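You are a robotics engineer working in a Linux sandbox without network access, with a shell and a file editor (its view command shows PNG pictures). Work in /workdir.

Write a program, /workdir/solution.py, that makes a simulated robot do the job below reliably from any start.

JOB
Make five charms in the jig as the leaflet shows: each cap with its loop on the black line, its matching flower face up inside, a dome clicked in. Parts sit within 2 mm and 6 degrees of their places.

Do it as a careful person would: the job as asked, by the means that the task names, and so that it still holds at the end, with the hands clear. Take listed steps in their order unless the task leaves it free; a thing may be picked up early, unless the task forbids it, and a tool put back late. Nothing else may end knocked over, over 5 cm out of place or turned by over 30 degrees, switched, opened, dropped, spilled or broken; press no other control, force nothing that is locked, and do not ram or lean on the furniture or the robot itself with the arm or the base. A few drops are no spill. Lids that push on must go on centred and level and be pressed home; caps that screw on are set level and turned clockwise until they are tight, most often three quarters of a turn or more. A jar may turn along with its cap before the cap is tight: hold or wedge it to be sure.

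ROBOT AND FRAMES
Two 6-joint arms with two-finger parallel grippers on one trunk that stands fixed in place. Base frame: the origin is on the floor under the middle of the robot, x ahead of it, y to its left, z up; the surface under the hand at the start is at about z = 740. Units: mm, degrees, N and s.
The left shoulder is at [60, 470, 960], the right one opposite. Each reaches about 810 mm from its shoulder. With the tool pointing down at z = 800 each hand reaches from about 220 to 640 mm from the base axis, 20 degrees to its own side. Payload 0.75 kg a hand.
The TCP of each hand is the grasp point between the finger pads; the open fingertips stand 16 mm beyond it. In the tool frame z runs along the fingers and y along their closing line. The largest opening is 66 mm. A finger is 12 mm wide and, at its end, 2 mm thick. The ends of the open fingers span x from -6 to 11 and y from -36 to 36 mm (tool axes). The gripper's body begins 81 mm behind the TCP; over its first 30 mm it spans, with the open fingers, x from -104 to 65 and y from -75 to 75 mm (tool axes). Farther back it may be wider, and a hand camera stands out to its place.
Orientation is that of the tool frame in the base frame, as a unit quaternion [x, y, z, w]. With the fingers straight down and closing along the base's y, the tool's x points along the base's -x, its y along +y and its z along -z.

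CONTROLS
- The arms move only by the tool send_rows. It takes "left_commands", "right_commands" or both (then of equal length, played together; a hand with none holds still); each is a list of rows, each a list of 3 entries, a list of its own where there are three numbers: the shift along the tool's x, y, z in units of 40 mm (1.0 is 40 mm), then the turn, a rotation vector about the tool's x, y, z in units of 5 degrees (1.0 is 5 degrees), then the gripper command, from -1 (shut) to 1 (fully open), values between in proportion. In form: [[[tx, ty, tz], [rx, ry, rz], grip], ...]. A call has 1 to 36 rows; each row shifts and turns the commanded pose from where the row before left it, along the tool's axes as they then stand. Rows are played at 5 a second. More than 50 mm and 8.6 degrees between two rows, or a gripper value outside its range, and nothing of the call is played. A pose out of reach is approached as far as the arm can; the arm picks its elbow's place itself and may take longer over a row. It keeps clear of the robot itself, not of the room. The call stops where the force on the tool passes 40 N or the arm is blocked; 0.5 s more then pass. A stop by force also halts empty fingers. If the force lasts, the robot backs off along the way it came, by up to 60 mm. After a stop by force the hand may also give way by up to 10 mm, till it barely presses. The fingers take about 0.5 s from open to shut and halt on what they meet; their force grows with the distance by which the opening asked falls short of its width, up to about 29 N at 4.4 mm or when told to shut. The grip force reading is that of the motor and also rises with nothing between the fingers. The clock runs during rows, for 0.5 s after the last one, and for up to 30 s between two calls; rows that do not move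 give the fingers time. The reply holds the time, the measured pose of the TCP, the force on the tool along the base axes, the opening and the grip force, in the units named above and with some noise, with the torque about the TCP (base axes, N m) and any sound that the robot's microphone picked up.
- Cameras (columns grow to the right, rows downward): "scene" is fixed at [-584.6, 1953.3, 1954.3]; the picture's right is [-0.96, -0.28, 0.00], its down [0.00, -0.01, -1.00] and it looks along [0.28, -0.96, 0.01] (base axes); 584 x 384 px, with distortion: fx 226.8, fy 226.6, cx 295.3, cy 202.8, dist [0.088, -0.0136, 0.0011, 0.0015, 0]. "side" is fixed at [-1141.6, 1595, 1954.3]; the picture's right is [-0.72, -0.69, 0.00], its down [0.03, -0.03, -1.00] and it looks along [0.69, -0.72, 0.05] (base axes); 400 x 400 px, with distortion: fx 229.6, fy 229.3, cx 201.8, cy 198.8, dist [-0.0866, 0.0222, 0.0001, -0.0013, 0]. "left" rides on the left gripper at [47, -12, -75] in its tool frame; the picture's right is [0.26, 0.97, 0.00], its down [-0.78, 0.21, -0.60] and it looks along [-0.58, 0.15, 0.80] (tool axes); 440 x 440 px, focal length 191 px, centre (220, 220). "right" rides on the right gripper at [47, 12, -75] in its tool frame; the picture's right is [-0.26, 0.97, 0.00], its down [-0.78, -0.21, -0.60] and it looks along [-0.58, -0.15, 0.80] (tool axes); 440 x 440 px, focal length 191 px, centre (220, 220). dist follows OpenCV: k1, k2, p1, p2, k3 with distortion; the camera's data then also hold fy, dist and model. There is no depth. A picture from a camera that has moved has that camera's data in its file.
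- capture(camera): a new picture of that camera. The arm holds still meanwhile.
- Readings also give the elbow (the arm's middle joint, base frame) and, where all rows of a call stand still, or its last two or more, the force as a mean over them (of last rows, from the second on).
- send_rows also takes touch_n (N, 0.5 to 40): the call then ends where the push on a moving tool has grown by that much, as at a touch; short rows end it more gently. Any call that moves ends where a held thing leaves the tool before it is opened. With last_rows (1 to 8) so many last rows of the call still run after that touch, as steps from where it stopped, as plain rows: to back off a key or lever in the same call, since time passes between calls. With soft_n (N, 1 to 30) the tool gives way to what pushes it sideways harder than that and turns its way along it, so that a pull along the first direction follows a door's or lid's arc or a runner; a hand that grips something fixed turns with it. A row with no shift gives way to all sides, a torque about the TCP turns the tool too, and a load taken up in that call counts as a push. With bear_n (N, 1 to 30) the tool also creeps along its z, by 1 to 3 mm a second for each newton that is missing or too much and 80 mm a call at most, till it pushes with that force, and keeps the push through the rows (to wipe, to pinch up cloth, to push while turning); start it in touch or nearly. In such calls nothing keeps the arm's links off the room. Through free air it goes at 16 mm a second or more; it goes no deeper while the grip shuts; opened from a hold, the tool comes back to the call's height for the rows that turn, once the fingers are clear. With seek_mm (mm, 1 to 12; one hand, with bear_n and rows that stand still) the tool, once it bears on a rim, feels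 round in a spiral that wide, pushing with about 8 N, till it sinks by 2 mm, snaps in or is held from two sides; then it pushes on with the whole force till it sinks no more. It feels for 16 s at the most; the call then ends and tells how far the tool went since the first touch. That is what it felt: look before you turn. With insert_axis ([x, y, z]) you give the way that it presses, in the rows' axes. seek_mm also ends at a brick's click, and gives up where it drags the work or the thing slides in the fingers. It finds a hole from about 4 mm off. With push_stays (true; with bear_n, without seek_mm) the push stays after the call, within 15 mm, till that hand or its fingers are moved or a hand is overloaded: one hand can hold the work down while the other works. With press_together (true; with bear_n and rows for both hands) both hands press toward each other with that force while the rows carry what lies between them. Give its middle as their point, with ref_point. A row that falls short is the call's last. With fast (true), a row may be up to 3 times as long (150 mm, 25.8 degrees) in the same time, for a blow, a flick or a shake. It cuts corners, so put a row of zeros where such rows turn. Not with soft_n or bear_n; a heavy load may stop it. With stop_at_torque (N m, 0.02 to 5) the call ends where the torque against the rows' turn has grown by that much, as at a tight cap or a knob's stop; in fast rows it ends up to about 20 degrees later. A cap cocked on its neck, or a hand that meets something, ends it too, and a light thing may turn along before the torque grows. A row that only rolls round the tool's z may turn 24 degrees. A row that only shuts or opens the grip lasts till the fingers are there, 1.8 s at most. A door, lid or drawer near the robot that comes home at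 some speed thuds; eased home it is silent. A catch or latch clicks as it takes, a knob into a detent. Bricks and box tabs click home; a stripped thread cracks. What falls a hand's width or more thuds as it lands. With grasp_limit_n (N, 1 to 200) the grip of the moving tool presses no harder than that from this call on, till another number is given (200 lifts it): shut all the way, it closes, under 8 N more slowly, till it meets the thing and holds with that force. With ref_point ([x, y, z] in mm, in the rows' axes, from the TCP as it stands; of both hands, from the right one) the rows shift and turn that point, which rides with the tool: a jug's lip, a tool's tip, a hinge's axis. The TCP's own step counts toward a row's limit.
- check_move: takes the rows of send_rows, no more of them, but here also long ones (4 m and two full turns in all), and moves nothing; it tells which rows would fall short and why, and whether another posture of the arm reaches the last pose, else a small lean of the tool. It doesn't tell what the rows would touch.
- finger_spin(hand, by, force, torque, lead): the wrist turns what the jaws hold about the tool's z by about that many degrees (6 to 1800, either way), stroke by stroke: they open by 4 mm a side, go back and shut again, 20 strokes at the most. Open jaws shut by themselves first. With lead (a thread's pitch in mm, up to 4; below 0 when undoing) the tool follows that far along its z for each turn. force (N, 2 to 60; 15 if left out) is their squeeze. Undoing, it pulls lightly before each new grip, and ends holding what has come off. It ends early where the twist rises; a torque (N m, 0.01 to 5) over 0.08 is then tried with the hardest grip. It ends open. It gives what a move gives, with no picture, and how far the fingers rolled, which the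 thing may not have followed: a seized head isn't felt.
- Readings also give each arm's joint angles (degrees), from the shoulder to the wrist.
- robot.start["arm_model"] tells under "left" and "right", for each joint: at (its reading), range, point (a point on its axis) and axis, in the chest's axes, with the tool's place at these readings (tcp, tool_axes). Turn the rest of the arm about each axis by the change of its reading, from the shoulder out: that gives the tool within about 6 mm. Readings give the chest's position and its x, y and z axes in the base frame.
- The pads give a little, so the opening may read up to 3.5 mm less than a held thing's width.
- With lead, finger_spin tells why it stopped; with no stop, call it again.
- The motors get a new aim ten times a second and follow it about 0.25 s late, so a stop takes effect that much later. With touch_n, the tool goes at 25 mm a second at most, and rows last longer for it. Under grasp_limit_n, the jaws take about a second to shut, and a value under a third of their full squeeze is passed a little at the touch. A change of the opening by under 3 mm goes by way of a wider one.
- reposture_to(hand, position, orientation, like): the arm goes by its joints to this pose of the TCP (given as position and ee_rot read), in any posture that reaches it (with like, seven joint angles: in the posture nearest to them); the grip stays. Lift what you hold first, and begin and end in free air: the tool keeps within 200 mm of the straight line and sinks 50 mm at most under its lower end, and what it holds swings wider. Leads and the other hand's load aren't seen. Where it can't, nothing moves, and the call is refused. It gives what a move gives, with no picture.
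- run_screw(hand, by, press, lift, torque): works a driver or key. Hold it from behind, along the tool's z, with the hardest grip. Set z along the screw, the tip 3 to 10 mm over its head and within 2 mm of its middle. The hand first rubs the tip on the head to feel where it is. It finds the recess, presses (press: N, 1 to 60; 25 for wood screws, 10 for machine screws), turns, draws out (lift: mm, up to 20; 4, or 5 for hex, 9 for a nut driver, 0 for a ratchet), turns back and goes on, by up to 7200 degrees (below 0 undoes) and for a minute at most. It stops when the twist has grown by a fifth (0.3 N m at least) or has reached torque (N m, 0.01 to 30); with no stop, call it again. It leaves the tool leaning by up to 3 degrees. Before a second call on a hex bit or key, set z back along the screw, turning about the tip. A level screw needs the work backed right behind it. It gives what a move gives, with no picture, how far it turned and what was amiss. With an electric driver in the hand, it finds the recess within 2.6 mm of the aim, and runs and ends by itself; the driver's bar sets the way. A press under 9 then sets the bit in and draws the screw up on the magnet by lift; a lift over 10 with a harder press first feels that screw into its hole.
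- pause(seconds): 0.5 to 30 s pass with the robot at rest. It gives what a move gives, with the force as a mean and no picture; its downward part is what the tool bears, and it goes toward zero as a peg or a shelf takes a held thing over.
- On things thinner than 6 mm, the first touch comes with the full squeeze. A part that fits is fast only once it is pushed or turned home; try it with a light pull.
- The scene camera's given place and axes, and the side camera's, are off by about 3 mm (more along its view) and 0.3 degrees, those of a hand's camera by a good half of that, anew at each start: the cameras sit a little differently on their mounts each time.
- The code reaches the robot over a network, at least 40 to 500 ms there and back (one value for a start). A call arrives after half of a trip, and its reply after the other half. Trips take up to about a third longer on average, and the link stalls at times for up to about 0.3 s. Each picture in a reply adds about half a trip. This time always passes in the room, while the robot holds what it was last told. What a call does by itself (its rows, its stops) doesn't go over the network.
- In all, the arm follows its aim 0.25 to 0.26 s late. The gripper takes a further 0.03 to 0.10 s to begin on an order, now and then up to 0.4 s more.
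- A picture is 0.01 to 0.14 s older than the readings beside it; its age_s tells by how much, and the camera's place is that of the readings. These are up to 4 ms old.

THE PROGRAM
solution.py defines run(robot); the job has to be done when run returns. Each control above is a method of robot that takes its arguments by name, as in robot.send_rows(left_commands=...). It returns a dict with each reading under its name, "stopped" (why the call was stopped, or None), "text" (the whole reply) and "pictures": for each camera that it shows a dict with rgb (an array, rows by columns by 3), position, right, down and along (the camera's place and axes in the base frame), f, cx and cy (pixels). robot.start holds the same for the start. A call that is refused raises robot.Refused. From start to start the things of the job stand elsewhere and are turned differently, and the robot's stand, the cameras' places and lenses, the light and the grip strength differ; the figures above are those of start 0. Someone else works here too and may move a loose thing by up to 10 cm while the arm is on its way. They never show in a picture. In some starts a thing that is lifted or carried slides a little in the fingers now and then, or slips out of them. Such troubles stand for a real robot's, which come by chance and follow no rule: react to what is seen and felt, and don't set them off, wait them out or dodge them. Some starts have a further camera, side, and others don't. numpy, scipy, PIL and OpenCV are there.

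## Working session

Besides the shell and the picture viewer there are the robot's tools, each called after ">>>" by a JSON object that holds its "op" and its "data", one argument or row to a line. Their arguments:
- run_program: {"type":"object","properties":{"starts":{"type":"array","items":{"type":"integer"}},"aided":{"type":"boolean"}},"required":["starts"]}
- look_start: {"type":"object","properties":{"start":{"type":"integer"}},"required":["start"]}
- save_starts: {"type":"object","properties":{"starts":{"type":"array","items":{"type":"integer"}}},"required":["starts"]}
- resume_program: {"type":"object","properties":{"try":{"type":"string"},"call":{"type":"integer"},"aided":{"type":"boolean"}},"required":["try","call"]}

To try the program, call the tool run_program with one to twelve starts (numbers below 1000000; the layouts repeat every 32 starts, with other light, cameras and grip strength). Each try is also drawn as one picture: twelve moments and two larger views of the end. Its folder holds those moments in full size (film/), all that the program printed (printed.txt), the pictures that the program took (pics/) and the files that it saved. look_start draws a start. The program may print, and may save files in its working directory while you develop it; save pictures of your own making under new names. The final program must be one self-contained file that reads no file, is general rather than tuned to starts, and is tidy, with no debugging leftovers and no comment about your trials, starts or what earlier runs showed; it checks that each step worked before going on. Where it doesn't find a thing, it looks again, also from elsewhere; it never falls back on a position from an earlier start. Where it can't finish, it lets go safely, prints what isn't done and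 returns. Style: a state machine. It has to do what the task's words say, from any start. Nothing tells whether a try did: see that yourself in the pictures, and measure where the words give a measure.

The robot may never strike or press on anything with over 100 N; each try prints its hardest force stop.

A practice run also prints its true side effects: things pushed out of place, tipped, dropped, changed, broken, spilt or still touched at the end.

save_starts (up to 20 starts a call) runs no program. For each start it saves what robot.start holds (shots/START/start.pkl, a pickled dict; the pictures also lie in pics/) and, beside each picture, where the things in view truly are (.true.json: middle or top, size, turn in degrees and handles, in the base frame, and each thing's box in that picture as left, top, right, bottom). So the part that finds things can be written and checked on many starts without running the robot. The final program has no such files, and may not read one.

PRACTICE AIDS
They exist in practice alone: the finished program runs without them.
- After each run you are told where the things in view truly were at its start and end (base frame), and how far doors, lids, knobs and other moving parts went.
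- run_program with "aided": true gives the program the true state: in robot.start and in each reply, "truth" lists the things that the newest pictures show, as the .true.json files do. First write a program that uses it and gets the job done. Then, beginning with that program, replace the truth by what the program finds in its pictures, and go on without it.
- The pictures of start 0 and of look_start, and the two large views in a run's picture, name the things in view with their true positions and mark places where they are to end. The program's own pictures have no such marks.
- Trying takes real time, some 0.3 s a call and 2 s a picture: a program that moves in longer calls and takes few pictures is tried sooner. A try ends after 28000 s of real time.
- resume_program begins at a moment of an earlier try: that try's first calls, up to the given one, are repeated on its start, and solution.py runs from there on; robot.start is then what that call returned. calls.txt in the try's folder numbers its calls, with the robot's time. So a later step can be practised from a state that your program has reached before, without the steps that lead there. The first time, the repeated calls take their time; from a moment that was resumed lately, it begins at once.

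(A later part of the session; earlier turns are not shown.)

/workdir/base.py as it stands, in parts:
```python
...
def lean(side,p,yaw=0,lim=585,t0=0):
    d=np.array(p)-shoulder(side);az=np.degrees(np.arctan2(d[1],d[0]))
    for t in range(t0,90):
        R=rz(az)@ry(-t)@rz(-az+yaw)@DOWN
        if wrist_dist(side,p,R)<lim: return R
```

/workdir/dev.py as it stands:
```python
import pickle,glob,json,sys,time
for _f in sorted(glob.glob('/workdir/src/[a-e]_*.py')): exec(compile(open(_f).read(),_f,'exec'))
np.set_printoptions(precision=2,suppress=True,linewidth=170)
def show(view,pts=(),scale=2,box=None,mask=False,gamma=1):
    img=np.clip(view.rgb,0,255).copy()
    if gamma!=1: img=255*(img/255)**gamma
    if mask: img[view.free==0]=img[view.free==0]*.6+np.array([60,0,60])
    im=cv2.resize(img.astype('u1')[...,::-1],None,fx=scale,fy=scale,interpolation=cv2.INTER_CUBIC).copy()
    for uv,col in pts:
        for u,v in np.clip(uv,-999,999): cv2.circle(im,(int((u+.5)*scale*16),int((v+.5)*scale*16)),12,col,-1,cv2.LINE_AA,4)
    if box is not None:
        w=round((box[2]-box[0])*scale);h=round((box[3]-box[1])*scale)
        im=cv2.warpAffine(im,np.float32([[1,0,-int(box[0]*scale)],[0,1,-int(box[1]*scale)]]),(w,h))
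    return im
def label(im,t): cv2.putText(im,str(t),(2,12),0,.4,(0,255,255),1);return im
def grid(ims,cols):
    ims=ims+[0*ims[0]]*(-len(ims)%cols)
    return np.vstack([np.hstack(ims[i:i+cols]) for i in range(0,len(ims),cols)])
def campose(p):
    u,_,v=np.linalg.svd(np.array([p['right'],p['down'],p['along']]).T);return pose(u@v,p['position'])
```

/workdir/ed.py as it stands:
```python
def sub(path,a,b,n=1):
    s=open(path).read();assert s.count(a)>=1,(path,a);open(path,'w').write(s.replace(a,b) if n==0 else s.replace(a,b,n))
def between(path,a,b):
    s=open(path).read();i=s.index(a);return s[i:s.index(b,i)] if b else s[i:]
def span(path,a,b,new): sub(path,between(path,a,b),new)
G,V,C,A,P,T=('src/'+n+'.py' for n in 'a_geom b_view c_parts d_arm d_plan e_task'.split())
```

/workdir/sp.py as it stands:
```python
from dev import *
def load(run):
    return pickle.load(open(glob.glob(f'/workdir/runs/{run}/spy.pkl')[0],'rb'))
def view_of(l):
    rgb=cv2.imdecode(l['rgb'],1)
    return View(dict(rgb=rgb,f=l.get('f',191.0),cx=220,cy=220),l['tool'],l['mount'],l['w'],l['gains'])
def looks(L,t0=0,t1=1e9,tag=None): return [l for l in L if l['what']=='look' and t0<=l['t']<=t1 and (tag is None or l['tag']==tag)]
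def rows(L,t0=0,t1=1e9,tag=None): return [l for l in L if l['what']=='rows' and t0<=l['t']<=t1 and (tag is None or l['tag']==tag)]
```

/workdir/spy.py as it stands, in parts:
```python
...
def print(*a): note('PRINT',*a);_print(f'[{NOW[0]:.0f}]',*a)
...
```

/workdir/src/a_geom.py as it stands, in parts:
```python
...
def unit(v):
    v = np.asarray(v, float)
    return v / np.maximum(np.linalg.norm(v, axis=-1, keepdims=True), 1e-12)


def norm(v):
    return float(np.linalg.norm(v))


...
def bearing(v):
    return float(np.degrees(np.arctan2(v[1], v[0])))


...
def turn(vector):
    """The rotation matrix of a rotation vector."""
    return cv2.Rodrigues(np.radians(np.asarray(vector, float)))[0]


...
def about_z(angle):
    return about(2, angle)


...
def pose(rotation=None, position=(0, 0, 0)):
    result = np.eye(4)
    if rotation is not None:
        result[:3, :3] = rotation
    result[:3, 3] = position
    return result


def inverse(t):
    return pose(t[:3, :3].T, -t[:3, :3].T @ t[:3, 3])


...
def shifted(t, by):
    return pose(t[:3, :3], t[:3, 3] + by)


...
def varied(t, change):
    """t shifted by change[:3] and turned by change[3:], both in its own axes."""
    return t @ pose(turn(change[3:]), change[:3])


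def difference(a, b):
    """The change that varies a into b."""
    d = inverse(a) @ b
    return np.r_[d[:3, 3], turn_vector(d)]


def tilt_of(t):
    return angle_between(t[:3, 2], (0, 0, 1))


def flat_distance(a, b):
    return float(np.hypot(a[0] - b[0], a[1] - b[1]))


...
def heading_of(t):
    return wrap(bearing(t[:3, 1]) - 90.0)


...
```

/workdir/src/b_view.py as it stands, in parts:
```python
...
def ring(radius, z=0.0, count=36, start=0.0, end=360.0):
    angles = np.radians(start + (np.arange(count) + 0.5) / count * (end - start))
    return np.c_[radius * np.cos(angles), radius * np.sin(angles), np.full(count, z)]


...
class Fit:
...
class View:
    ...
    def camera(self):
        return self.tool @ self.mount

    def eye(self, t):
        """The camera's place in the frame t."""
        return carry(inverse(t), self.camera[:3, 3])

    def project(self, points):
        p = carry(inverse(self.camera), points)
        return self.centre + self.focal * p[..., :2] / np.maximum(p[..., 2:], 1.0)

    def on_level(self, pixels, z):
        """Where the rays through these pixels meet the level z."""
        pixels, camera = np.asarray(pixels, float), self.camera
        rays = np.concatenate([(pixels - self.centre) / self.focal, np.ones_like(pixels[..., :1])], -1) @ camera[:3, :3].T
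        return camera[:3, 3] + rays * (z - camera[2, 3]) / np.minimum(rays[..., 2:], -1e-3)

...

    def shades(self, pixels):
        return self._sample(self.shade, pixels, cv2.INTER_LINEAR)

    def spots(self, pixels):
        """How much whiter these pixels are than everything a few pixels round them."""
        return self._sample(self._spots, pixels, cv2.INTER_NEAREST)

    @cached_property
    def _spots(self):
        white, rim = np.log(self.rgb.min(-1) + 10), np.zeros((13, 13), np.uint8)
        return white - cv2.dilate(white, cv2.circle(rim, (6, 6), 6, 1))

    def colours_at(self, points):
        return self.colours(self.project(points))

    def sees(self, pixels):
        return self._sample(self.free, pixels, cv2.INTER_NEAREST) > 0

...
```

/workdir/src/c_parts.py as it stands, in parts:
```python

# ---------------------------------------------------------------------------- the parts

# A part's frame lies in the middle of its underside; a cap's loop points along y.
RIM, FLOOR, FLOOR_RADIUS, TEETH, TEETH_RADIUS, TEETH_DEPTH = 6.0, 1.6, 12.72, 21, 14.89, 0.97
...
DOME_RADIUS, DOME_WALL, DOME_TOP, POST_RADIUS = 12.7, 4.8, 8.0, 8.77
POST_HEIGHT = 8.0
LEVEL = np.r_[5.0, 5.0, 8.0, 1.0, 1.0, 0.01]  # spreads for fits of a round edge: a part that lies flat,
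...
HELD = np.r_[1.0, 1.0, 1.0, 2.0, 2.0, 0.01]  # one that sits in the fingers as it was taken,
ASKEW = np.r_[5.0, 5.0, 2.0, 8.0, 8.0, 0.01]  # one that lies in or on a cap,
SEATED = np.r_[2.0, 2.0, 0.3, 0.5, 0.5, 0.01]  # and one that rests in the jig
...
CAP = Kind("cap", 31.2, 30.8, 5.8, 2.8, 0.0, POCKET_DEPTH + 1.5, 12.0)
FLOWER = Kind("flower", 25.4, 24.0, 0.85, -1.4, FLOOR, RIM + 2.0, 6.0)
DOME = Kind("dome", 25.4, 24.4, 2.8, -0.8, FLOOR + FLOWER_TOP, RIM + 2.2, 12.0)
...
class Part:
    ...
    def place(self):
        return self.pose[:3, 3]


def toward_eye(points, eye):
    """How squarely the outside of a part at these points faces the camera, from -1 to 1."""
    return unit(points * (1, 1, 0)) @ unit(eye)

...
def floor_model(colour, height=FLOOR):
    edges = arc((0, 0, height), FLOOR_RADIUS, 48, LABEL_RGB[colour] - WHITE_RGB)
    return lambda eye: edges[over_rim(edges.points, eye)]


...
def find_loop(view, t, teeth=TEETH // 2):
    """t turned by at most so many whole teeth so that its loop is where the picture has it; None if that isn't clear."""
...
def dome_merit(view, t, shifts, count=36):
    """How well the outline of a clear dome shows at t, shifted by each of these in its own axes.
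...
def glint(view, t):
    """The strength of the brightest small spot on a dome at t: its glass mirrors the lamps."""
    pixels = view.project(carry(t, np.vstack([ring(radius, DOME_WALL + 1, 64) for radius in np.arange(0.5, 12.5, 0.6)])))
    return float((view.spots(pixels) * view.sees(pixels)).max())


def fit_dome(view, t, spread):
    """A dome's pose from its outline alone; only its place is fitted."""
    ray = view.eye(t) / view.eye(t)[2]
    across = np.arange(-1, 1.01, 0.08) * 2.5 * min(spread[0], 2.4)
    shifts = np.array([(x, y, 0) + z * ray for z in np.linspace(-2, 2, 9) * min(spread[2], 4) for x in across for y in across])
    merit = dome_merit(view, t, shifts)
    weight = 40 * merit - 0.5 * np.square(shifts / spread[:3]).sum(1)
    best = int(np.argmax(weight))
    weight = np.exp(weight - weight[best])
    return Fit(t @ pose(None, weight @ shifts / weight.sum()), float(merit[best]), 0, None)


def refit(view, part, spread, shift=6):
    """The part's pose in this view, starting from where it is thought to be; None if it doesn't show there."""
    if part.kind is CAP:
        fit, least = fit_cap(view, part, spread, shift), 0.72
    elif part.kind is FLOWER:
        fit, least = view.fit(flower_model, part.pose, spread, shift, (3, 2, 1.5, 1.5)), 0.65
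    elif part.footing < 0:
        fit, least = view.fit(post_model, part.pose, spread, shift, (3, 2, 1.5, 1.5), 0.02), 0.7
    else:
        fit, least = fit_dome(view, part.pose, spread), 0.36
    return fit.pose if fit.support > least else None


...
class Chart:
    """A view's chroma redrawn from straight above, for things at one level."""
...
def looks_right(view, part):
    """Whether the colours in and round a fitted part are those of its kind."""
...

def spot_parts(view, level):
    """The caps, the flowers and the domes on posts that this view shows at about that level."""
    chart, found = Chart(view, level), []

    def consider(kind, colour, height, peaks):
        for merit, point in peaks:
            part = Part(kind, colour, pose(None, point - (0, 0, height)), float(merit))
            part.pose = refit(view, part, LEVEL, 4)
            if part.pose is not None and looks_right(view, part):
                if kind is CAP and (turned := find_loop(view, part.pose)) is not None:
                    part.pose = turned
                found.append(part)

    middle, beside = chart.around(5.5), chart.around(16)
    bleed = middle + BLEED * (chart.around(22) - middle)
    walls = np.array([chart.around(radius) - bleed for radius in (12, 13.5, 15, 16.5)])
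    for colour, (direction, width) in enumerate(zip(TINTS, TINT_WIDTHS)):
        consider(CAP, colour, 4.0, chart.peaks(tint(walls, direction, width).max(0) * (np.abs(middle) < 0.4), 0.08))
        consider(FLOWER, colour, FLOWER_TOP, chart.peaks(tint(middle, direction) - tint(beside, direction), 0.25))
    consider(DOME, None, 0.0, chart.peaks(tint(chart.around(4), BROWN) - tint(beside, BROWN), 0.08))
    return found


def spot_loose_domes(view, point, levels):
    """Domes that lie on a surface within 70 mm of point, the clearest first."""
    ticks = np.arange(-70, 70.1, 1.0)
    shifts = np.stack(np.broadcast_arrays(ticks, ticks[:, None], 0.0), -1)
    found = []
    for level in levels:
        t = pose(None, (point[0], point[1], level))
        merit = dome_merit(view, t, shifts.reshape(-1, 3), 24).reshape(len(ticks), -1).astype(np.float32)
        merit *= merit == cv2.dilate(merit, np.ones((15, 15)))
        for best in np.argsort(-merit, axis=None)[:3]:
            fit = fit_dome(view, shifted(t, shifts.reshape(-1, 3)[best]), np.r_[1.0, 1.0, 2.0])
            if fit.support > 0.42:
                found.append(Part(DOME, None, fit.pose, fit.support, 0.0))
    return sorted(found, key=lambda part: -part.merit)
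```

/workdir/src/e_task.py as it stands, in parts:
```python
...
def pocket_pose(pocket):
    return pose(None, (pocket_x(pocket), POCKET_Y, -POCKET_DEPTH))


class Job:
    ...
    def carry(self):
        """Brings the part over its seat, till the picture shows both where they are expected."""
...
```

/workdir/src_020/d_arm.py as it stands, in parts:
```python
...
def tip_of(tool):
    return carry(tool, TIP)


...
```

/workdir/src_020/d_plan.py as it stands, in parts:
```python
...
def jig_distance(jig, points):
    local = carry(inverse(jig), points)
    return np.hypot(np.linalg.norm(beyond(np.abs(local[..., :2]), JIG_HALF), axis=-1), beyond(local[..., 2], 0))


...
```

```bash
cd /workdir && cat > t_ld0.py <<'E'
from sp import *
C=[];ims=[]
for d in sorted(glob.glob('runs/021_start*')):
    L=pickle.load(open(d+'/spy.pkl','rb'));seen=[]
    I=[i for i,l in enumerate(L) if l['what']=='note' and l['text'].startswith('DROP')]
    for i in I:
        how=int(L[i]['text'].split()[1]);tip=tip_of([l for l in L[:i] if l['what']=='rows'][-2]['tool']);V=[]
        for l in L[i+1:]:
            if l['tag']!='loose': break
            if l['what']=='look': V.append(l)
        off=[o for o in (m['jig'][:3,3]-np.array(y[1])-(0,0,10) for m in L[:i] if m['what']=='look' and m['truth'] and m['jig'] is not None for y in m['truth'] if 'jig' in y[0]) if norm(o)<22][-1]
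        before={tuple(x[1]) for m in L[:i] if m['what']=='look' and m['tag']!='grasp' for x in m['truth'] or [] if 'dome' in x[0]}
        D={tuple(x[1]):x for m in V for x in m['truth'] or [] if 'dome' in x[0]}
        new=[x for k,x in D.items() if all(norm(np.subtract(k,b))>1.5 for b in before)] or list(D.values())
        x=min(new,key=lambda x:flat_distance(np.array(x[1])+off,tip),default=None)
        if x is None: print(d[5:],how,'none');continue
        p=np.array(x[1])+off;C.append(dict(run=d[5:],how=how,tip=tip,p=p,tilt=x[3],off=off,views=V,others=[np.array(k)+off for k in D if k!=tuple(x[1])],z=x[1][2]))
        print(d[14:],how,f"d{flat_distance(p,tip):.0f} z{x[1][2]:.0f} t{x[3]} n{len(V)}",end=' | ')
        for l in V[:1]:
            v=view_of(l);u=v.project(p);r=191*26/norm(v.camera[:3,3]-p)*1.1
            ims.append(label(cv2.resize(show(v,[],4,(u[0]-r,u[1]-r,u[0]+r,u[1]+r)),(128,128)),f"{d[14:]}/{how} z{x[1][2]:.0f} t{x[3]}"))
    print()
pickle.dump(C,open('loose.pkl','wb'));cv2.imwrite('v/a.png',grid(ims,10))
E
python3 t_ld0.py
```

```text
130 0 d4 z761 t0 n6 | 130 1 d2 z753 t0 n6 | 130 2 d2 z776 t6 n6 | 130 3 d21 z744 t180 n6 | 
133 0 d1 z761 t0 n6 | 133 1 d2 z753 t0 n6 | 133 2 d2 z753 t0 n6 | 133 3 d5 z744 t0 n6 | 
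136 0 d2 z761 t0 n6 | 136 1 d2 z753 t0 n6 | 136 2 d2 z753 t0 n6 | 136 3 d7 z772 t4 n6 | 136 4 d5 z773 t4 n6 | 
139 0 d2 z761 t0 n6 | 139 1 d4 z775 t0 n6 | 139 2 d1 z775 t0 n6 | 139 3 d2 z744 t0 n6 | 139 4 d15 z771 t179 n6 | 
142 0 d0 z761 t0 n6 | 142 1 d1 z753 t0 n6 | 142 2 d1 z753 t0 n6 | 142 3 d2 z770 t3 n6 | 142 4 d12 z776 t3 n6 | 
145 0 d2 z761 t0 n6 | 145 1 d0 z753 t0 n6 | 145 2 d0 z753 t0 n6 | 145 3 d13 z770 t4 n6 | 145 4 d14 z769 t4 n6 | 
148 0 d1 z761 t0 n6 | 148 1 d4 z753 t0 n6 | 148 2 d2 z775 t0 n6 | 148 3 d2 z744 t0 n5 | 148 4 d52 z744 t180 n6 | 
151 0 d3 z761 t0 n6 | 151 1 d1 z753 t0 n6 | 151 2 d95 z744 t0 n6 | 151 3 d0 z744 t0 n6 | 151 4 d7 z766 t175 n6 | 
154 0 d0 z761 t0 n6 | 154 1 d0 z753 t0 n6 | 154 2 d3 z753 t0 n6 | 154 3 d3 z744 t0 n6 | 154 4 d8 z779 t3 n6 | 
157 0 d1 z761 t0 n6 | 157 1 d53 z753 t0 n6 | 157 2 d2 z775 t0 n6 | 157 3 d4 z744 t0 n6 | 157 4 d1 z771 t0 n6 | 
```

View /workdir/v/a.png

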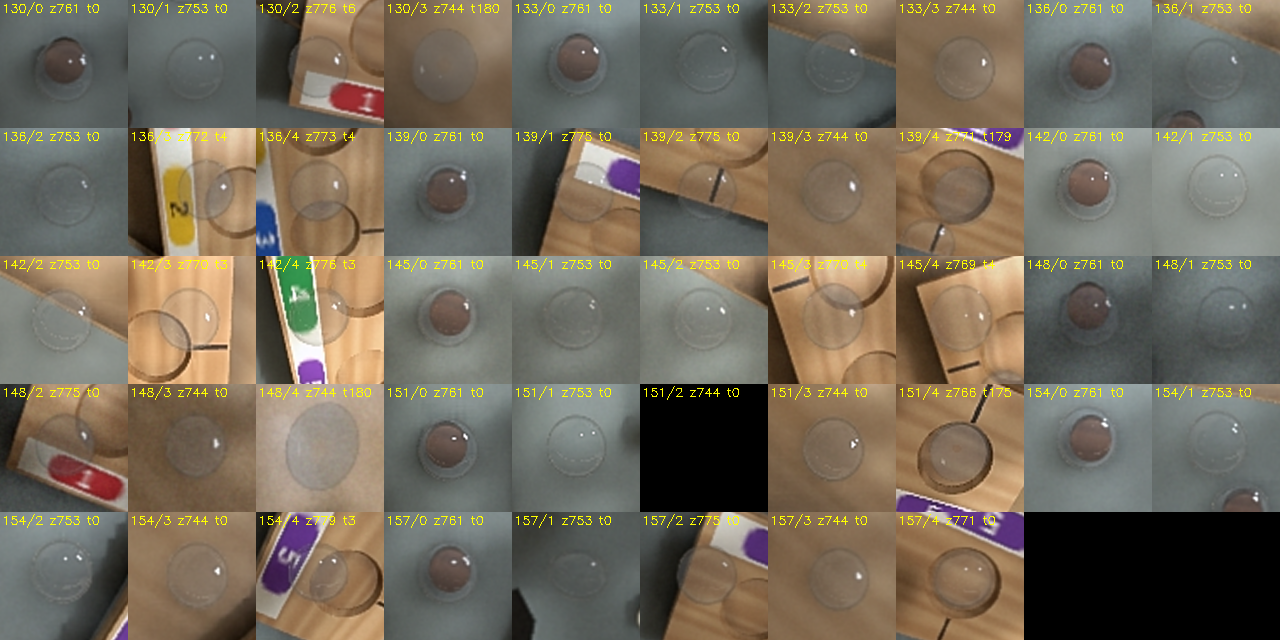

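```bash
cd /workdir && python3 - <<'E'
from ed import *
span(C,"def fit_dome(","def refit(",'''def fit_dome(views, t, spread):
    """A dome's pose from its outline in these views; only its place is fitted."""
    ray = unit(sum(view.eye(t) for view in views))
    across = np.arange(-1, 1.01, 0.08) * 2.5 * min(spread[0], 2.4)
    shifts = np.array([(x, y, 0) + z * ray for z in np.linspace(-2, 2, 9) * min(spread[2], 4) for x in across for y in across])
    merit = np.mean([dome_merit(view, t, shifts) for view in views], 0)
    weight = 40 * merit - 0.5 * np.square(shifts / spread[:3]).sum(1)
    best = int(np.argmax(weight))
    weight = np.exp(weight - weight[best])
    return Fit(t @ pose(None, weight @ shifts / weight.sum()), float(merit[best]), 0, None)


''')
sub(C,"fit_dome(view, part.pose","fit_dome([view], part.pose",0)
E
cat > t_ld1.py <<'E'
from sp import *
from multiprocessing import Pool
C=pickle.load(open('loose.pkl','rb'))
def cands(views,t):
    ticks=np.arange(-70,70.1,1.0);shifts=np.stack(np.broadcast_arrays(ticks,ticks[:,None],0.0),-1)
    merit=0
    for v in views:
        m=dome_merit(v,t,shifts.reshape(-1,3),24).reshape(len(ticks),-1).astype(np.float32)
        merit=merit+cv2.GaussianBlur(cv2.dilate(m,np.ones((2,2))),(0,0),.6)/len(views)
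    merit*=merit==cv2.dilate(merit,np.ones((15,15)));out=[]
    for best in np.argsort(-merit,axis=None)[:5]:
        s=t@pose(None,shifts.reshape(-1,3)[best])
        vs=[v for v in views if v.sees(v.project(carry(s,ring(13,4,12)))).mean()>.7]
        if len(vs)<2: continue
        f=fit_dome(vs,s,np.r_[1.,1.,2.])
        out.append((f.pose[:3,3],merit.ravel()[best],f.support,[fit_dome([v],f.pose,np.r_[.4,.4,.1]).support for v in vs],[glint(v,f.pose) for v in vs]))
    return out
def one(c):
    views=[view_of(l) for l in c['views'][:3]];jig=c['views'][2]['jig'];p=c['tip'];out=[]
    for z in (740,749,757): out+=cands(views,pose(None,(p[0],p[1],z+c['off'][2])))
    if jig_distance(jig,p)<80: out+=cands(views,jig@pose(None,np.r_[carry(inverse(jig),p)[:2],0]))
    return out
if __name__=='__main__':
    t=time.time();R=Pool(2).map(one,C);pickle.dump(R,open('ld1.pkl','wb'));print(time.time()-t)
E
python3 t_ld1.py; cat > t_ld2.py <<'E'
from sp import *
C=pickle.load(open('loose.pkl','rb'));R=pickle.load(open('ld1.pkl','rb'));F=[]
for c,r in zip(C,R):
    T=[x for x in r if flat_distance(x[0],c['p'])<14];n=c['run'][9:]+'/'+str(c['how'])
    F+=[(n,x) for x in r if all(flat_distance(x[0],o)>16 for o in c['others']+[c['p']])]
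    if not T: print(n,'MISS',c['z'],c['tilt']);continue
    T.sort(key=lambda x:-x[2]);x=T[0];alt=[y for y in T if norm(y[0]-x[0])>4]
    if c['how']: print(n,c['z'],'t',c['tilt'],(x[0]-c['p']+(0,0,4)).round(),f'{x[1]:.2f} {x[2]:.2f}',np.array(x[3]),np.array(x[4]),f'alt {alt[0][2]:.2f}' if alt else '')
print('false',len(F))
for key in (lambda y:y[1][2],lambda y:np.mean(y[1][3])+min(np.median(y[1][4]),.3)):
  for n,x in sorted(F,key=key)[::-1][:7]: print(n,x[0].round(),f'{x[1]:.2f} {x[2]:.2f}',np.array(x[3]),np.array(x[4]))
  print()
E
python3 t_ld2.py
```

```text
364.21195101737976
130/1 753.0 t 0 [ 4.  2. -7.] 0.39 0.45 [0.56 0.45 0.42] [0.47 0.88 0.1 ] alt 0.44
130/2 776.0 t 6 [ 3. -0. -0.] 0.46 0.53 [0.5  0.48 0.67] [0.83 0.8  0.62] 
130/3 744.0 t 180 [ 1. -1.  2.] 0.44 0.48 [0.56 0.51 0.5 ] [0.27 0.29 0.1 ] alt 0.47
133/1 753.0 t 0 [ 0.  1. -1.] 0.46 0.49 [0.44 0.53 0.6 ] [0.85 0.8  0.66] 
133/2 753.0 t 0 [-0.  1. -1.] 0.42 0.47 [0.51 0.55 0.44] [0.88 0.91 0.63] alt 0.44
133/3 744.0 t 0 [ 1.  3. -2.] 0.46 0.53 [0.53 0.48 0.6 ] [0.73 0.8  0.7 ] alt 0.36
136/1 753.0 t 0 [ 3.  0. -1.] 0.34 0.35 [0.46 0.33 0.45] [0.58 0.62 0.41] alt 0.33
136/2 753.0 t 0 [ 1.  2. -1.] 0.38 0.39 [0.36 0.42 0.52] [0.56 0.64 0.49] alt 0.35
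136/3 772.0 t 4 [ -2.   6. -10.] 0.38 0.44 [0.39 0.5  0.48] [0.74 0.62 0.49] alt 0.37
136/4 773.0 t 4 [ 1.  1. -1.] 0.41 0.43 [0.47 0.51 0.34] [0.61 0.53 0.57] 
139/1 775.0 t 0 [-0.  3. -2.] 0.45 0.49 [0.56 0.45 0.5 ] [0.19 0.35 0.11] alt 0.32
139/2 775.0 t 0 [ 1.  1. -1.] 0.39 0.42 [0.4  0.53 0.46] [0.68 0.87 0.5 ] alt 0.28
139/3 744.0 t 0 [ 1.  0. -1.] 0.37 0.41 [0.45 0.44 0.37] [0.83 0.8  0.61] alt 0.27
139/4 MISS 771.0 179
142/1 753.0 t 0 [-1.  0. -7.] 0.44 0.47 [0.6  0.53 0.56] [0.43 0.56 0.36] alt 0.47
142/2 753.0 t 0 [ 1. -1. -1.] 0.38 0.43 [0.47 0.45 0.45] [0.59 0.59 0.55] alt 0.42
142/3 770.0 t 3 [ 1. -1. -0.] 0.46 0.50 [0.49 0.54 0.55] [0.48 0.42 0.54] 
142/4 776.0 t 3 [ 1. -0. -1.] 0.46 0.49 [0.52 0.58 0.46] [0.54 0.41 0.59] alt 0.37
145/1 753.0 t 0 [ 0. -1. -0.] 0.41 0.45 [0.48 0.46 0.47] [0.45 0.47 0.37] alt 0.37
145/2 753.0 t 0 [ 0. -1. -1.] 0.35 0.41 [0.46 0.39 0.45] [0.47 0.61 0.39] alt 0.35
145/3 770.0 t 4 [-0.  0. -1.] 0.40 0.44 [0.5  0.45 0.51] [0.64 0.48 0.32] alt 0.37
145/4 769.0 t 4 [11.  5. -8.] 0.38 0.36 [0.38 0.46 0.42] [0.1  0.09 0.08] 
148/1 753.0 t 0 [ 0.  5. -9.] 0.33 0.38 [0.49 0.32 0.41] [0.47 0.85 0.06] 
148/2 775.0 t 0 [-1.  0. -1.] 0.38 0.40 [0.35 0.4  0.5 ] [0.74 0.81 0.39] 
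148/3 744.0 t 0 [-1.  0. -2.] 0.29 0.34 [0.38 0.28 0.37] [0.82 0.84 0.59] alt 0.24
148/4 744.0 t 180 [-0.  0.  3.] 0.38 0.49 [0.57 0.5  0.5 ] [0.06 0.18 0.35] 
151/1 753.0 t 0 [ 0. -0. -2.] 0.49 0.56 [0.64 0.49 0.62] [0.54 0.84 0.56] alt 0.50
151/2 MISS 744.0 0
151/3 744.0 t 0 [ 1.  1. -1.] 0.49 0.52 [0.51 0.52 0.58] [0.84 0.86 0.87] alt 0.39
151/4 766.0 t 175 [1. 1. 3.] 0.34 0.34 [0.4  0.45 0.3 ] [0.34 0.24 0.23] alt 0.33
154/1 753.0 t 0 [-2. -1. -2.] 0.37 0.44 [0.49 0.44 0.46] [0.58 0.77 0.56] alt 0.39
154/2 753.0 t 0 [-1. -1. -1.] 0.45 0.51 [0.48 0.57 0.47] [0.61 0.78 0.08] alt 0.35
154/3 744.0 t 0 [-1.  1. -1.] 0.39 0.42 [0.43 0.42 0.47] [0.8  0.7  0.73] 
154/4 779.0 t 3 [ 1. -1. -2.] 0.38 0.39 [0.38 0.44 0.45] [0.71 0.54 0.78] 
157/1 MISS 753.0 0
157/2 775.0 t 0 [-0.  1.  0.] 0.50 0.49 [0.55 0.48 0.61] [0.62 0.78 0.54] 
157/3 744.0 t 0 [-1.  4. -2.] 0.36 0.42 [0.47 0.43 0.41] [0.76 0.76 0.6 ] alt 0.25
157/4 MISS 771.0 0
false 561
139/2 [ 574. -194.  755.] 0.79 0.86 [0.86 0.86 0.87] [0.7  0.93 0.53]
139/2 [ 576. -194.  751.] 0.67 0.80 [0.84 0.88 0.81] [0.7  0.93 0.53]
157/1 [ 600. -149.  753.] 0.56 0.56 [0.59 0.59 0.59] [0.42 0.82 1.02]
130/1 [ 535. -228.  749.] 0.42 0.47 [0.46 0.46 0.47] [-0.06  0.09 -0.02]
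157/1 [ 608. -146.  744.] 0.56 0.47 [0.51 0.46] [0.42 0.82]
130/3 [411. -19. 758.] 0.39 0.46 [0.51 0.48] [0.05 0.18]
142/4 [509.  37. 739.] 0.41 0.46 [0.59 0.38] [0.23 0.03]

139/2 [ 574. -194.  755.] 0.79 0.86 [0.86 0.86 0.87] [0.7  0.93 0.53]
139/2 [ 576. -194.  751.] 0.67 0.80 [0.84 0.88 0.81] [0.7  0.93 0.53]
157/1 [ 600. -149.  753.] 0.56 0.56 [0.59 0.59 0.59] [0.42 0.82 1.02]
157/1 [ 608. -146.  744.] 0.56 0.47 [0.51 0.46] [0.42 0.82]
154/4 [ 622. -206.  749.] 0.39 0.45 [0.56 0.4 ] [0.59 0.13]
157/1 [ 582. -150.  774.] 0.37 0.45 [0.63 0.29] [0.42 1.02]
151/2 [ 476. -148.  750.] 0.41 0.41 [0.38 0.61] [0.11 0.42]
```

```bash
cd /workdir && python3 - <<'E'
from ed import *
span(C,"def fit_dome(","def refit(",'''def along_ray(view, t, across, depths):
    """Shifts of t, in its own axes: a square of these ticks at each of these heights along the camera's ray."""
    ray = view.eye(t) / view.eye(t)[2]
    return np.array([(x, y, 0) for x in across for y in across]) + np.asarray(depths)[:, None, None] * ray


def fit_dome(view, t, spread):
    """A dome's pose from its outline alone; only its place is fitted."""
    across, depths = np.linspace(-2.5, 2.5, 26) * min(spread[0], 2.4), np.linspace(-2, 2, 9) * min(spread[2], 4)
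    shifts = along_ray(view, t, across, depths).reshape(-1, 3)
    merit = dome_merit(view, t, shifts)
    weight = 40 * merit - 0.5 * np.square(shifts / spread[:3]).sum(1)
    best = int(np.argmax(weight))
    weight = np.exp(weight - weight[best])
    return Fit(t @ pose(None, weight @ shifts / weight.sum()), float(merit[best]), 0, None)


''')
sub(C,"fit_dome([view], part.pose","fit_dome(view, part.pose",0)
sub(V,'''    @cached_property
    def _spots''','''    def glints(self):
        """The pixels of the small bright spots, the strongest first."""
        spots = self._spots * self.free
        rows, columns = np.nonzero((spots > 0.15) & (spots == cv2.dilate(spots, np.ones((21, 21)))))
        return np.c_[columns, rows][np.argsort(-spots[rows, columns])]

    @cached_property
    def _spots''')
span(C,"def spot_loose_domes(",None,'''def spot_loose_domes(views, point, table):
    """The upright domes that lie near point, the clearest first.

    A glint tells where to look for an outline, and the other views tell at what height that lies.
    """
    heights, found = np.arange(table - 4, table + 44), []
    for view in views:
        glints = view.on_level(view.glints(), table + 22)
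        for spot in [spot for spot in glints if flat_distance(spot, point) < 110][:12]:
            t = pose(None, spot - (0, 0, 6))
            shifts = along_ray(view, t, np.arange(-11, 11.1, 0.7), np.linspace(-16, 16, 5)).reshape(-1, 3)
            t = shifted(t, shifts[np.argmax(dome_merit(view, t, shifts, 24))])
            shifts = along_ray(view, t, np.linspace(-0.9, 0.9, 5), heights - t[2, 3])
            merits = np.array([dome_merit(other, t, shifts.reshape(-1, 3)).reshape(len(heights), -1).max(1) for other in views])
            weight = np.exp(40 * merits.mean(0))
            t = shifted(t, weight @ shifts.mean(1) / weight.sum())
            merit, sparkle = np.median(merits[:, np.argmax(weight)]), np.median([glint(other, t) for other in views])
            if merit > 0.2 and sparkle > 0.1:
                found.append(Part(DOME, None, t, float(merit + min(sparkle, 0.4) / 2), 0.0))
                found[-1].dbg = (merits[:, np.argmax(weight)], [glint(other, t) for other in views])
    return sorted(found, key=lambda part: -part.merit)
''')
E
cat > t_ld1.py <<'E'
from sp import *
from multiprocessing import Pool
C=pickle.load(open('loose.pkl','rb'));I=eval(sys.argv[1])
def one(c):
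    views=[view_of(c['views'][min(i,len(c['views'])-1)]) for i in I]
    return [(p.place,p.merit,*p.dbg) for p in spot_loose_domes(views,c['tip'],740+c['off'][2])]
if __name__=='__main__':
    t=time.time();R=Pool(2).map(one,C);print(time.time()-t);F=[];E=[]
    for c,r in zip(C,R):
        T=[x for x in r if flat_distance(x[0],c['p'])<14];n=c['run'][9:]+'/'+str(c['how'])
        fl=[np.array(x[1])+c['off'] for l in c['views'] for x in l['truth'] if 'disc' in x[0] or 'cap' in x[0]]
        F+=[(n,x) for x in r if all(flat_distance(x[0],o)>22 for o in c['others']+[c['p']]+fl)]
        if not T: print(n,'MISS',c['z'],c['tilt']);continue
        x=T[0];e=x[0]-c['p']+(0,0,4);E.append(np.r_[e,x[1]])
        if norm(e)>4.5 or x[1]<.52 or c['tilt']>90: print(n,c['z'],'t',c['tilt'],e.round(),f'{x[1]:.2f}',np.array(x[2]),np.array(x[3]))
    print('err',np.mean(E,0),np.std(E,0),'false',len(F))
    for n,x in sorted(F,key=lambda y:-y[1][1])[:6]: print(n,x[0].round(),f'{x[1]:.2f}',np.array(x[2]),np.array(x[3]))
E
python3 t_ld1.py 0,4,5; python3 t_ld1.py 1,2,4,5
```

```text
23.19228482246399
130/3 744.0 t 180 [ 2. -1.  2.] 0.66 [0.56 0.6  0.48] [0.27 0.1  0.19]
136/0 761.0 t 0 [  8.   1. -13.] 0.57 [0.37 0.37 0.35] [0.65 0.09 0.59]
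136/1 MISS 753.0 0
136/3 772.0 t 4 [-2.  5. -7.] 0.64 [0.44 0.41 0.51] [0.74 0.16 0.47]
139/0 761.0 t 0 [ 2. -0. -6.] 0.77 [0.41 0.58 0.57] [ 0.68  0.73 -0.  ]
139/1 775.0 t 0 [-10.   1. -20.] 0.49 [0.42 0.43 0.33] [0.19 0.15 0.05]
139/2 775.0 t 0 [  2.  -4. -15.] 0.53 [0.36 0.33 0.31] [0.49 0.9  0.01]
139/4 771.0 t 179 [13.  2.  1.] 0.47 [0.27 0.29 0.21] [0.8  0.79 0.46]
145/1 MISS 753.0 0
148/1 753.0 t 0 [-1.  3. -4.] 0.57 [0.46 0.46 0.45] [0.47 0.06 0.24]
148/2 775.0 t 0 [  4.   5. -12.] 0.54 [0.22 0.34 0.37] [0.74 0.85 0.56]
148/4 MISS 744.0 180
151/0 761.0 t 0 [ 2. -1. -6.] 0.84 [0.56 0.64 0.65] [0.84 0.84 0.01]
151/4 766.0 t 175 [1. 2. 4.] 0.53 [0.39 0.2  0.47] [0.34 0.28 0.17]
154/0 761.0 t 0 [-1. -1. -8.] 0.74 [0.54 0.64 0.46] [0.57 0.77 0.52]
154/4 779.0 t 3 [ -8. -11.  -7.] 0.62 [0.44 0.42 0.4 ] [0.66 0.05 0.42]
157/1 753.0 t 0 [-4. -1.  3.] 0.43 [0.23 0.02 0.62] [ 0.65 -0.    0.47]
157/3 744.0 t 0 [-1.  4. -3.] 0.66 [0.46 0.46 0.7 ] [0.76 0.73 0.51]
157/4 771.0 t 0 [ 3.  8. -1.] 0.66 [0.32 0.47 0.46] [0.56 0.74 0.55]
err [ 0.47  0.35 -2.88  0.69] [3.47 2.65 4.65 0.1 ] false 98
151/2 [ 542. -280.  749.] 0.77 [0.72 0.77 0.04] [ 0.11  0.3  -0.  ]
142/3 [406. -67. 755.] 0.72 [0.59 0.56 0.15] [0.33 0.16 0.86]
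142/3 [405. -65. 756.] 0.62 [0.44 0.56 0.45] [0.33 0.16 0.86]
130/2 [ 471. -273.  744.] 0.59 [0.5  0.54 0.44] [ 0.18  0.23 -0.03]
136/3 [425. -17. 753.] 0.59 [0.54 0.23 0.5 ] [ 0.56 -0.    0.19]
136/3 [416. -26. 753.] 0.59 [0.5  0.15 0.57] [ 0.56 -0.    0.19]
37.06006360054016
130/0 761.0 t 0 [ 4.  1. -4.] 0.80 [0.6  0.49 0.59 0.61] [0.88 0.87 0.06 0.92]
130/3 744.0 t 180 [ 1. -1.  2.] 0.57 [0.51 0.49 0.6  0.48] [0.29 0.1  0.1  0.19]
136/0 761.0 t 0 [ 4.  1. -5.] 0.70 [0.55 0.35 0.52 0.54] [0.71 0.08 0.09 0.59]
136/3 772.0 t 4 [-2.  6. -8.] 0.67 [0.48 0.46 0.43 0.48] [0.62 0.54 0.61 0.47]
139/1 MISS 775.0 0
139/4 771.0 t 179 [-1. -9.  8.] 0.36 [0.51 0.19 0.25 0.36] [0.31 0.14 0.11 0.08]
142/0 761.0 t 0 [-2. -2. -4.] 0.73 [0.41 0.48 0.58 0.62] [0.56 0.7  0.69 0.06]
142/1 753.0 t 0 [-2. -0. -4.] 0.73 [0.48 0.54 0.52 0.6 ] [0.56 0.36 0.62 0.32]
148/1 753.0 t 0 [ 0.  5. -4.] 0.47 [0.27 0.33 0.46 0.47] [0.85 0.06 0.06 0.24]
148/4 744.0 t 180 [-0. -0.  3.] 0.59 [0.5  0.47 0.48 0.68] [0.2  0.25 0.19 0.03]
151/4 766.0 t 175 [ 2. -0.  3.] 0.49 [0.47 0.28 0.28 0.53] [0.24 0.23 0.28 0.17]
154/0 761.0 t 0 [-3.  1. -3.] 0.72 [0.56 0.44 0.63 0.47] [0.71 0.66 0.77 0.52]
157/4 771.0 t 0 [ 4.  8. -1.] 0.60 [0.33 0.25 0.47 0.46] [0.7  0.79 0.74 0.55]
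err [ 0.37  0.25 -1.59  0.68] [1.61 2.28 2.45 0.1 ] false 123
151/2 [ 473. -162.  768.] 0.61 [0.41 0.41 0.49 0.46] [0.43 0.26 0.42 0.03]
142/3 [400. -65. 761.] 0.61 [0.35 0.4  0.53 0.46] [0.24 0.48 0.16 0.86]
142/3 [401. -65. 758.] 0.60 [0.39 0.46 0.5  0.32] [0.24 0.48 0.16 0.86]
151/2 [ 481. -177.  766.] 0.58 [0.27 0.43 0.58 0.41] [0.43 0.26 0.36 0.03]
151/2 [ 474. -163.  768.] 0.58 [0.35 0.37 0.44 0.45] [0.43 0.26 0.42 0.03]
154/2 [ 553. -184.  758.] 0.58 [0.41 0.43 0.42 0.37] [0.5  0.11 0.53 0.15]
```

```bash
cd /workdir && python3 - <<'E'
from ed import *
span(V,"    def glints(self):","    @cached_property","")
span(C,"def spot_loose_domes(",None,'''def spot_loose_domes(views, surface):
    """The upright domes on the plane of the pose surface, within about 100 mm of its origin.

    An outline counts only where most of the views also show a glint.
    """
    ticks = np.arange(-100, 100, 0.7)
    shifts = np.stack(np.broadcast_arrays(ticks, ticks[:, None], 0.0), -1)
    disc, sparkles = cv2.getStructuringElement(cv2.MORPH_ELLIPSE, (31, 31)), []
    for view in views:
        pixels = view.project(carry(surface, shifts + (0, 0, DOME_WALL + 1)))
        sparkles.append(cv2.dilate(view.spots(pixels) * view.sees(pixels), disc))
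    sparkle, merit = np.median(sparkles, 0), np.zeros((len(views),) + shifts.shape[:2], np.float32)
    for view, layer in zip(views, merit):
        if (sparkle > 0.13).any():
            layer[sparkle > 0.13] = dome_merit(view, surface, shifts[sparkle > 0.13])
        layer[:] = cv2.GaussianBlur(cv2.dilate(layer, np.ones((3, 3))), (0, 0), 0.7)
    each = merit
    merit = merit.mean(0) + np.minimum(sparkle, 0.4) / 4
    top = (merit > 0.3) & (merit == cv2.dilate(merit, disc))
    return [(surface @ pose(None, shift), float(m), e, s) for shift, m, e, s in zip(shifts[top], merit[top], each[:, top].T, np.array(sparkles)[:, top].T)]
''')
E
cat > t_ld1.py <<'E'
from sp import *
from multiprocessing import Pool
C=pickle.load(open('loose.pkl','rb'));I=eval(sys.argv[1])
def one(c):
    views=[view_of(c['views'][min(i,len(c['views'])-1)]) for i in I];jig=c['views'][2]['jig'];p=c['tip'];out=[]
    for z in (740,749): out+=[x for x in spot_loose_domes(views,pose(None,(p[0],p[1],z+c['off'][2]))) if jig_distance(jig,x[0][:3,3])>10]
    if jig_distance(jig,p)<100:
        for z in (0,-4.2): out+=[x for x in spot_loose_domes(views,jig@pose(None,np.r_[carry(inverse(jig),p)[:2],z])) if jig_distance(jig,x[0][:3,3])<2 and (z==0 or min(flat_distance(x[0][:3,3],(jig@pocket_pose(k))[:3,3]) for k in range(5))<6)]
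    return sorted([(x[0][:3,3],)+x[1:] for x in out],key=lambda x:-x[1])
if __name__=='__main__':
    t=time.time();R=Pool(2).map(one,C);print(time.time()-t);F=[];E=[]
    for c,r in zip(C,R):
        T=[x for x in r if flat_distance(x[0],c['p'])<14];n=c['run'][9:]+'/'+str(c['how'])
        fl=[np.array(x[1])+c['off'] for l in c['views'] for x in l['truth'] if 'disc' in x[0] or 'cap' in x[0]]
        F+=[(n,x) for x in r if all(flat_distance(x[0],o)>22 for o in c['others']+[c['p']]+fl)]
        if not c['how']: continue
        if not T: print(n,'MISS',c['z'],c['tilt']);continue
        x=T[0];e=x[0]-c['p']+(0,0,4);E.append(np.r_[e,x[1]])
        if abs(e[2])>3 or norm(e)>6 or x[1]<.42 or c['tilt']>90: print(n,c['z'],'t',c['tilt'],e.round(),f'{x[1]:.2f}',np.array(x[2]),np.array(x[3]))
    print('err',np.mean(E,0),np.std(E,0),'false',len(F))
    for n,x in sorted(F,key=lambda y:-y[1][1])[:6]: print(n,x[0].round(),f'{x[1]:.2f}',np.array(x[2]),np.array(x[3]))
E
python3 t_ld1.py 0,4,5; python3 t_ld1.py 0,1,2,4,5
```

```text
12.388530492782593
130/3 744.0 t 180 [ 1. -1.  0.] 0.55 [0.5  0.61 0.4 ] [0.27 0.1  0.19]
136/1 MISS 753.0 0
136/3 772.0 t 4 [ -1.   5. -10.] 0.53 [0.4  0.39 0.51] [0.74 0.61 0.47]
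139/1 MISS 775.0 0
139/4 771.0 t 179 [ 7. -3.  3.] 0.42 [0.32 0.31 0.32] [0.67 0.79 0.09]
145/1 MISS 753.0 0
148/4 MISS 744.0 180
151/4 766.0 t 175 [1. 1. 3.] 0.45 [0.34 0.26 0.53] [0.34 0.28 0.17]
154/4 MISS 779.0 3
157/1 753.0 t 0 [-2.  0.  0.] 0.35 [0.19 0.   0.56] [ 0.65 -0.    0.47]
157/4 771.0 t 0 [1. 7. 2.] 0.49 [0.38 0.51 0.28] [0.56 0.74 0.55]
err [ 0.09  0.41 -0.22  0.56] [1.94 1.94 1.96 0.08] false 52
151/3 [416. -35. 771.] 0.54 [0.46 0.57 0.4 ] [0.47 0.25 0.01]
151/3 [412. -22. 771.] 0.54 [0.52 0.47 0.47] [0.47 0.2  0.01]
145/4 [336. -83. 769.] 0.51 [0.55 0.33 0.49] [0.24 0.44 0.1 ]
151/3 [400.  15. 770.] 0.51 [0.45 0.52 0.4 ] [0.23 0.21 0.19]
130/1 [ 432. -141.  773.] 0.49 [0.34 0.42 0.47] [0.44 0.16 0.32]
145/4 [349. -79. 770.] 0.49 [0.48 0.45 0.37] [0.24 0.44 0.1 ]
18.411551237106323
130/3 744.0 t 180 [ 1. -1.  0.] 0.53 [0.5  0.44 0.47 0.61 0.4 ] [0.27 0.29 0.1  0.1  0.19]
136/3 772.0 t 4 [ -1.   5. -10.] 0.53 [0.4  0.41 0.44 0.39 0.51] [0.74 0.61 0.55 0.61 0.47]
139/1 MISS 775.0 0
139/4 771.0 t 179 [ 7. -3.  3.] 0.38 [0.31 0.3  0.22 0.34 0.32] [0.65 0.31 0.14 0.36 0.08]
148/1 753.0 t 0 [ 1.  5. -9.] 0.42 [0.44 0.26 0.35 0.4  0.34] [0.47 0.85 0.06 0.04 0.24]
148/4 744.0 t 180 [-1.  1.  0.] 0.38 [0.29 0.47 0.14 0.16 0.61] [0.04 0.2  0.35 0.19 0.03]
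151/4 766.0 t 175 [1. 0. 3.] 0.42 [0.33 0.47 0.29 0.25 0.54] [0.34 0.19 0.15 0.28 0.17]
157/1 753.0 t 0 [-1.  1.  0.] 0.39 [0.19 0.25 0.39 0.01 0.63] [ 0.65  0.7   0.78 -0.    0.13]
err [ 0.31  0.32 -0.47  0.53] [1.64 1.52 2.34 0.08] false 43
142/3 [395. -64. 767.] 0.49 [0.38 0.38 0.43 0.41 0.43] [0.33 0.24 0.48 0.16 0.86]
145/4 [350. -79. 770.] 0.46 [0.46 0.41 0.33 0.45 0.37] [0.24 0.24 0.02 0.44 0.1 ]
151/2 [ 469. -178.  777.] 0.46 [0.39 0.35 0.48 0.42 0.36] [0.2  0.43 0.26 0.36 0.03]
154/2 [ 549. -185.  764.] 0.44 [0.31 0.33 0.36 0.4  0.46] [0.26 0.5  0.11 0.53 0.08]
151/4 [429. -66. 772.] 0.44 [0.42 0.16 0.54 0.44 0.43] [0.08 0.01 0.16 0.33 0.18]
130/2 [ 425. -131.  772.] 0.43 [0.39 0.41 0.38 0.3  0.45] [0.12 0.23 0.34 0.2  0.18]
```

```bash
cd /workdir && python3 - <<'E'
from ed import *
span(C,"def spot_loose_domes(",None,'''def spot_loose_domes(views, surface):
    """The upright domes on the plane of the pose surface, within about 100 mm of its origin.

    An outline counts only where most of the views also show a glint.
    """
    ticks = np.arange(-100, 100, 0.7)
    shifts = np.stack(np.broadcast_arrays(ticks, ticks[:, None], 0.0), -1)
    disc = cv2.getStructuringElement(cv2.MORPH_ELLIPSE, (31, 31))
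    tops = [view.project(carry(surface, shifts + (0, 0, DOME_WALL + 1))) for view in views]
    sparkle = np.median([cv2.dilate(view.spots(top) * view.sees(top), disc) for view, top in zip(views, tops)], 0)
    merit, outline, likely = np.minimum(sparkle, 0.6) / 2, np.zeros_like(sparkle), sparkle > 0.13
    if not likely.any():
        return []
    for view in views:
        outline[likely] = dome_merit(view, surface, shifts[likely])
        merit += cv2.GaussianBlur(cv2.dilate(outline, np.ones((3, 3))), (0, 0), 0.7) / len(views)
    top = (merit > 0.5) & (merit == cv2.dilate(merit, disc))
    return [Part(DOME, None, surface @ pose(None, shift), float(value), 0.0) for shift, value in zip(shifts[top], merit[top])]
''')
sub(C,'''ASKEW = np''','''LEANING = np.r_[5.0, 5.0, 8.0, 15.0, 15.0, 0.01]  # one that may lean on something,
ASKEW = np''')
sub(C,'''        return self.pose[:3, 3]
''','''        return self.pose[:3, 3]

    @property
    def on_post(self):
        return self.footing == -POST_HEIGHT
''')
span(C,"    elif part.footing < 0:\n        fit, least = view.fit(post","\n\n# ------",'''    elif part.on_post:
        fit, least = view.fit(post_model, part.pose, spread, shift, (3, 2, 1.5, 1.5), 0.02), 0.7
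    else:
        fit, least = fit_dome(view, part.pose, spread), 0.3
    return fit.pose if fit.support > least else None


def fit_leaning(views, part):
    """The pose of a cap or a flower that may lean any way; None if it doesn't show.

    To one view a round edge looks alike when it leans toward the camera or away from it; the other views decide.
    """
    model = flower_model if part.kind is FLOWER else floor_model(part.colour, part.lining)
    level, options = pose(about_z(bearing(part.pose[:3, 0])), part.place), []
    for view, tipping in itertools.product(views, np.vstack([np.zeros(3), ring(28, 0, 6)])):
        fit = view.fit(model, level @ pose(turn(tipping)), LEANING, 12, (6, 4, 3, 2, 1.5))
        if fit.support > 0.7 and fit.pose[2, 2] > 0.5:
            fits = [other.fit(model, fit.pose, HELD, 3, (2, 1.5)) for other in views]
            changes = np.array([difference(fit.pose, other.pose) for other in fits])
            supports = np.array([other.support for other in fits])
            agreement = (supports - 0.01 * np.square(changes / HELD).sum(1)).mean()
            options.append((agreement, varied(fit.pose, np.average(changes, 0, supports + 1e-9))))
    agreement, t = max(options, key=lambda option: option[0], default=(0, None))
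    return t if agreement > 0.55 else None
''')
span(C,"def spot_parts(","    middle, beside = chart",'''def spot_parts(view, level, fallen=False):
    """The caps, the flowers and the domes on posts that this view shows at about that level. Fallen ones may lean."""
    chart, found = Chart(view, level), []

    def consider(kind, colour, height, peaks):
        for merit, point in peaks:
            guess = Part(kind, colour, pose(None, point - (0, 0, height)), float(merit))
            part = replace(guess, pose=refit(view, guess, LEVEL, 4))
            if part.pose is None and fallen and kind is not DOME:
                part.pose = fit_leaning([view], guess)
            if part.pose is not None and looks_right(view, part):
                if kind is CAP and (turned := find_loop(view, part.pose)) is not None:
                    part.pose = turned
                found.append(part)

''')
E
cat > t_tp.py <<'E'
from sp import *
L=load('020_start96');V=looks(L,443,495);print([(round(l['t']),l['tag'],heading_of(l['tool']).__round__()) for l in V])
for l in V:
    v=view_of(l);ps=[p for p in spot_parts(v,757,True) if p.kind is FLOWER and p.colour==4]
    print(round(l['t']),[(x[1],x[3]) for x in l['truth'] if 'purple fl' in x[0]],[(p.place.round(1),round(tilt_of(p.pose))) for p in ps],end=' ')
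    if ps:
        t=fit_leaning([v],ps[0]);P=ps[0];print(None if t is None else (t[:3,3].round(1),t[:3,2]),end='')
    print()
t0=time.time();t=fit_leaning([view_of(l) for l in V[:3]],P);print(t[:3,3],t[:3,2],tilt_of(t),time.time()-t0)
print([ (l['jig'][:3,3]-np.array(x[1])-(0,0,10)).round(1) for l in V[:1] for x in l['truth'] if 'jig' in x[0]])
E
python3 t_tp.py
```

```text
[(447, 'search', -40), (450, 'approach', -45), (454, 'search', -40), (458, 'approach', -45), (462, 'search', -40), (466, 'approach', -45), (470, 'search', -40), (473, 'approach', -45), (475, 'approach', -45), (480, 'search', -40), (483, 'approach', -45), (485, 'approach', -45)]
447 [([568.0, 39.0, 756.0], 27)] [] 
450 [([568.0, 39.0, 756.0], 27)] [(array([570.4,  41. , 754.6]), 25)] (array([570.8,  40.5, 754.2]), array([-0.21, -0.36,  0.91]))
454 [([568.0, 39.0, 756.0], 27)] [(array([573.1,  39.6, 747.7]), 15)] (array([577.5,  37.8, 743.2]), array([-0.03,  0.44,  0.9 ]))
458 [([568.0, 39.0, 756.0], 27)] [(array([574.3,  37.7, 752.1]), 24)] None
462 [([568.0, 39.0, 756.0], 27)] [(array([571.3,  40.8, 754.7]), 26)] (array([575.9,  39.3, 745.4]), array([0.  , 0.36, 0.93]))
466 [([568.0, 39.0, 756.0], 27)] [(array([570. ,  40.9, 755.1]), 24)] (array([570.3,  40.7, 754.8]), array([-0.21, -0.35,  0.91]))
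470 [([568.0, 39.0, 756.0], 27)] [(array([570.3,  41.7, 752.5]), 0)] (array([573.3,  39.5, 747.4]), array([-0.19,  0.13,  0.97]))
473 [([568.0, 39.0, 756.0], 27)] [(array([571. ,  40.2, 754.4]), 25)] (array([572.8,  39.3, 746.9]), array([-0.38,  0.2 ,  0.9 ]))
475 [([568.0, 39.0, 756.0], 27)] [] 
480 [([568.0, 39.0, 756.0], 27)] [(array([570.9,  40.7, 749. ]), 25)] (array([575.1,  37.9, 747.3]), array([-0.01, -0.05,  1.  ]))
483 [([568.0, 39.0, 756.0], 27)] [(array([571.1,  40.4, 754.6]), 25)] (array([571.3,  40.2, 754.4]), array([-0.19, -0.37,  0.91]))
485 [([568.0, 39.0, 756.0], 27)] [] 
[576.18  38.31 744.97] [-0.01  0.41  0.91] 24.185895502060177 0.22533464431762695
[array([ 3.7,  1.6, -3.9])]
```

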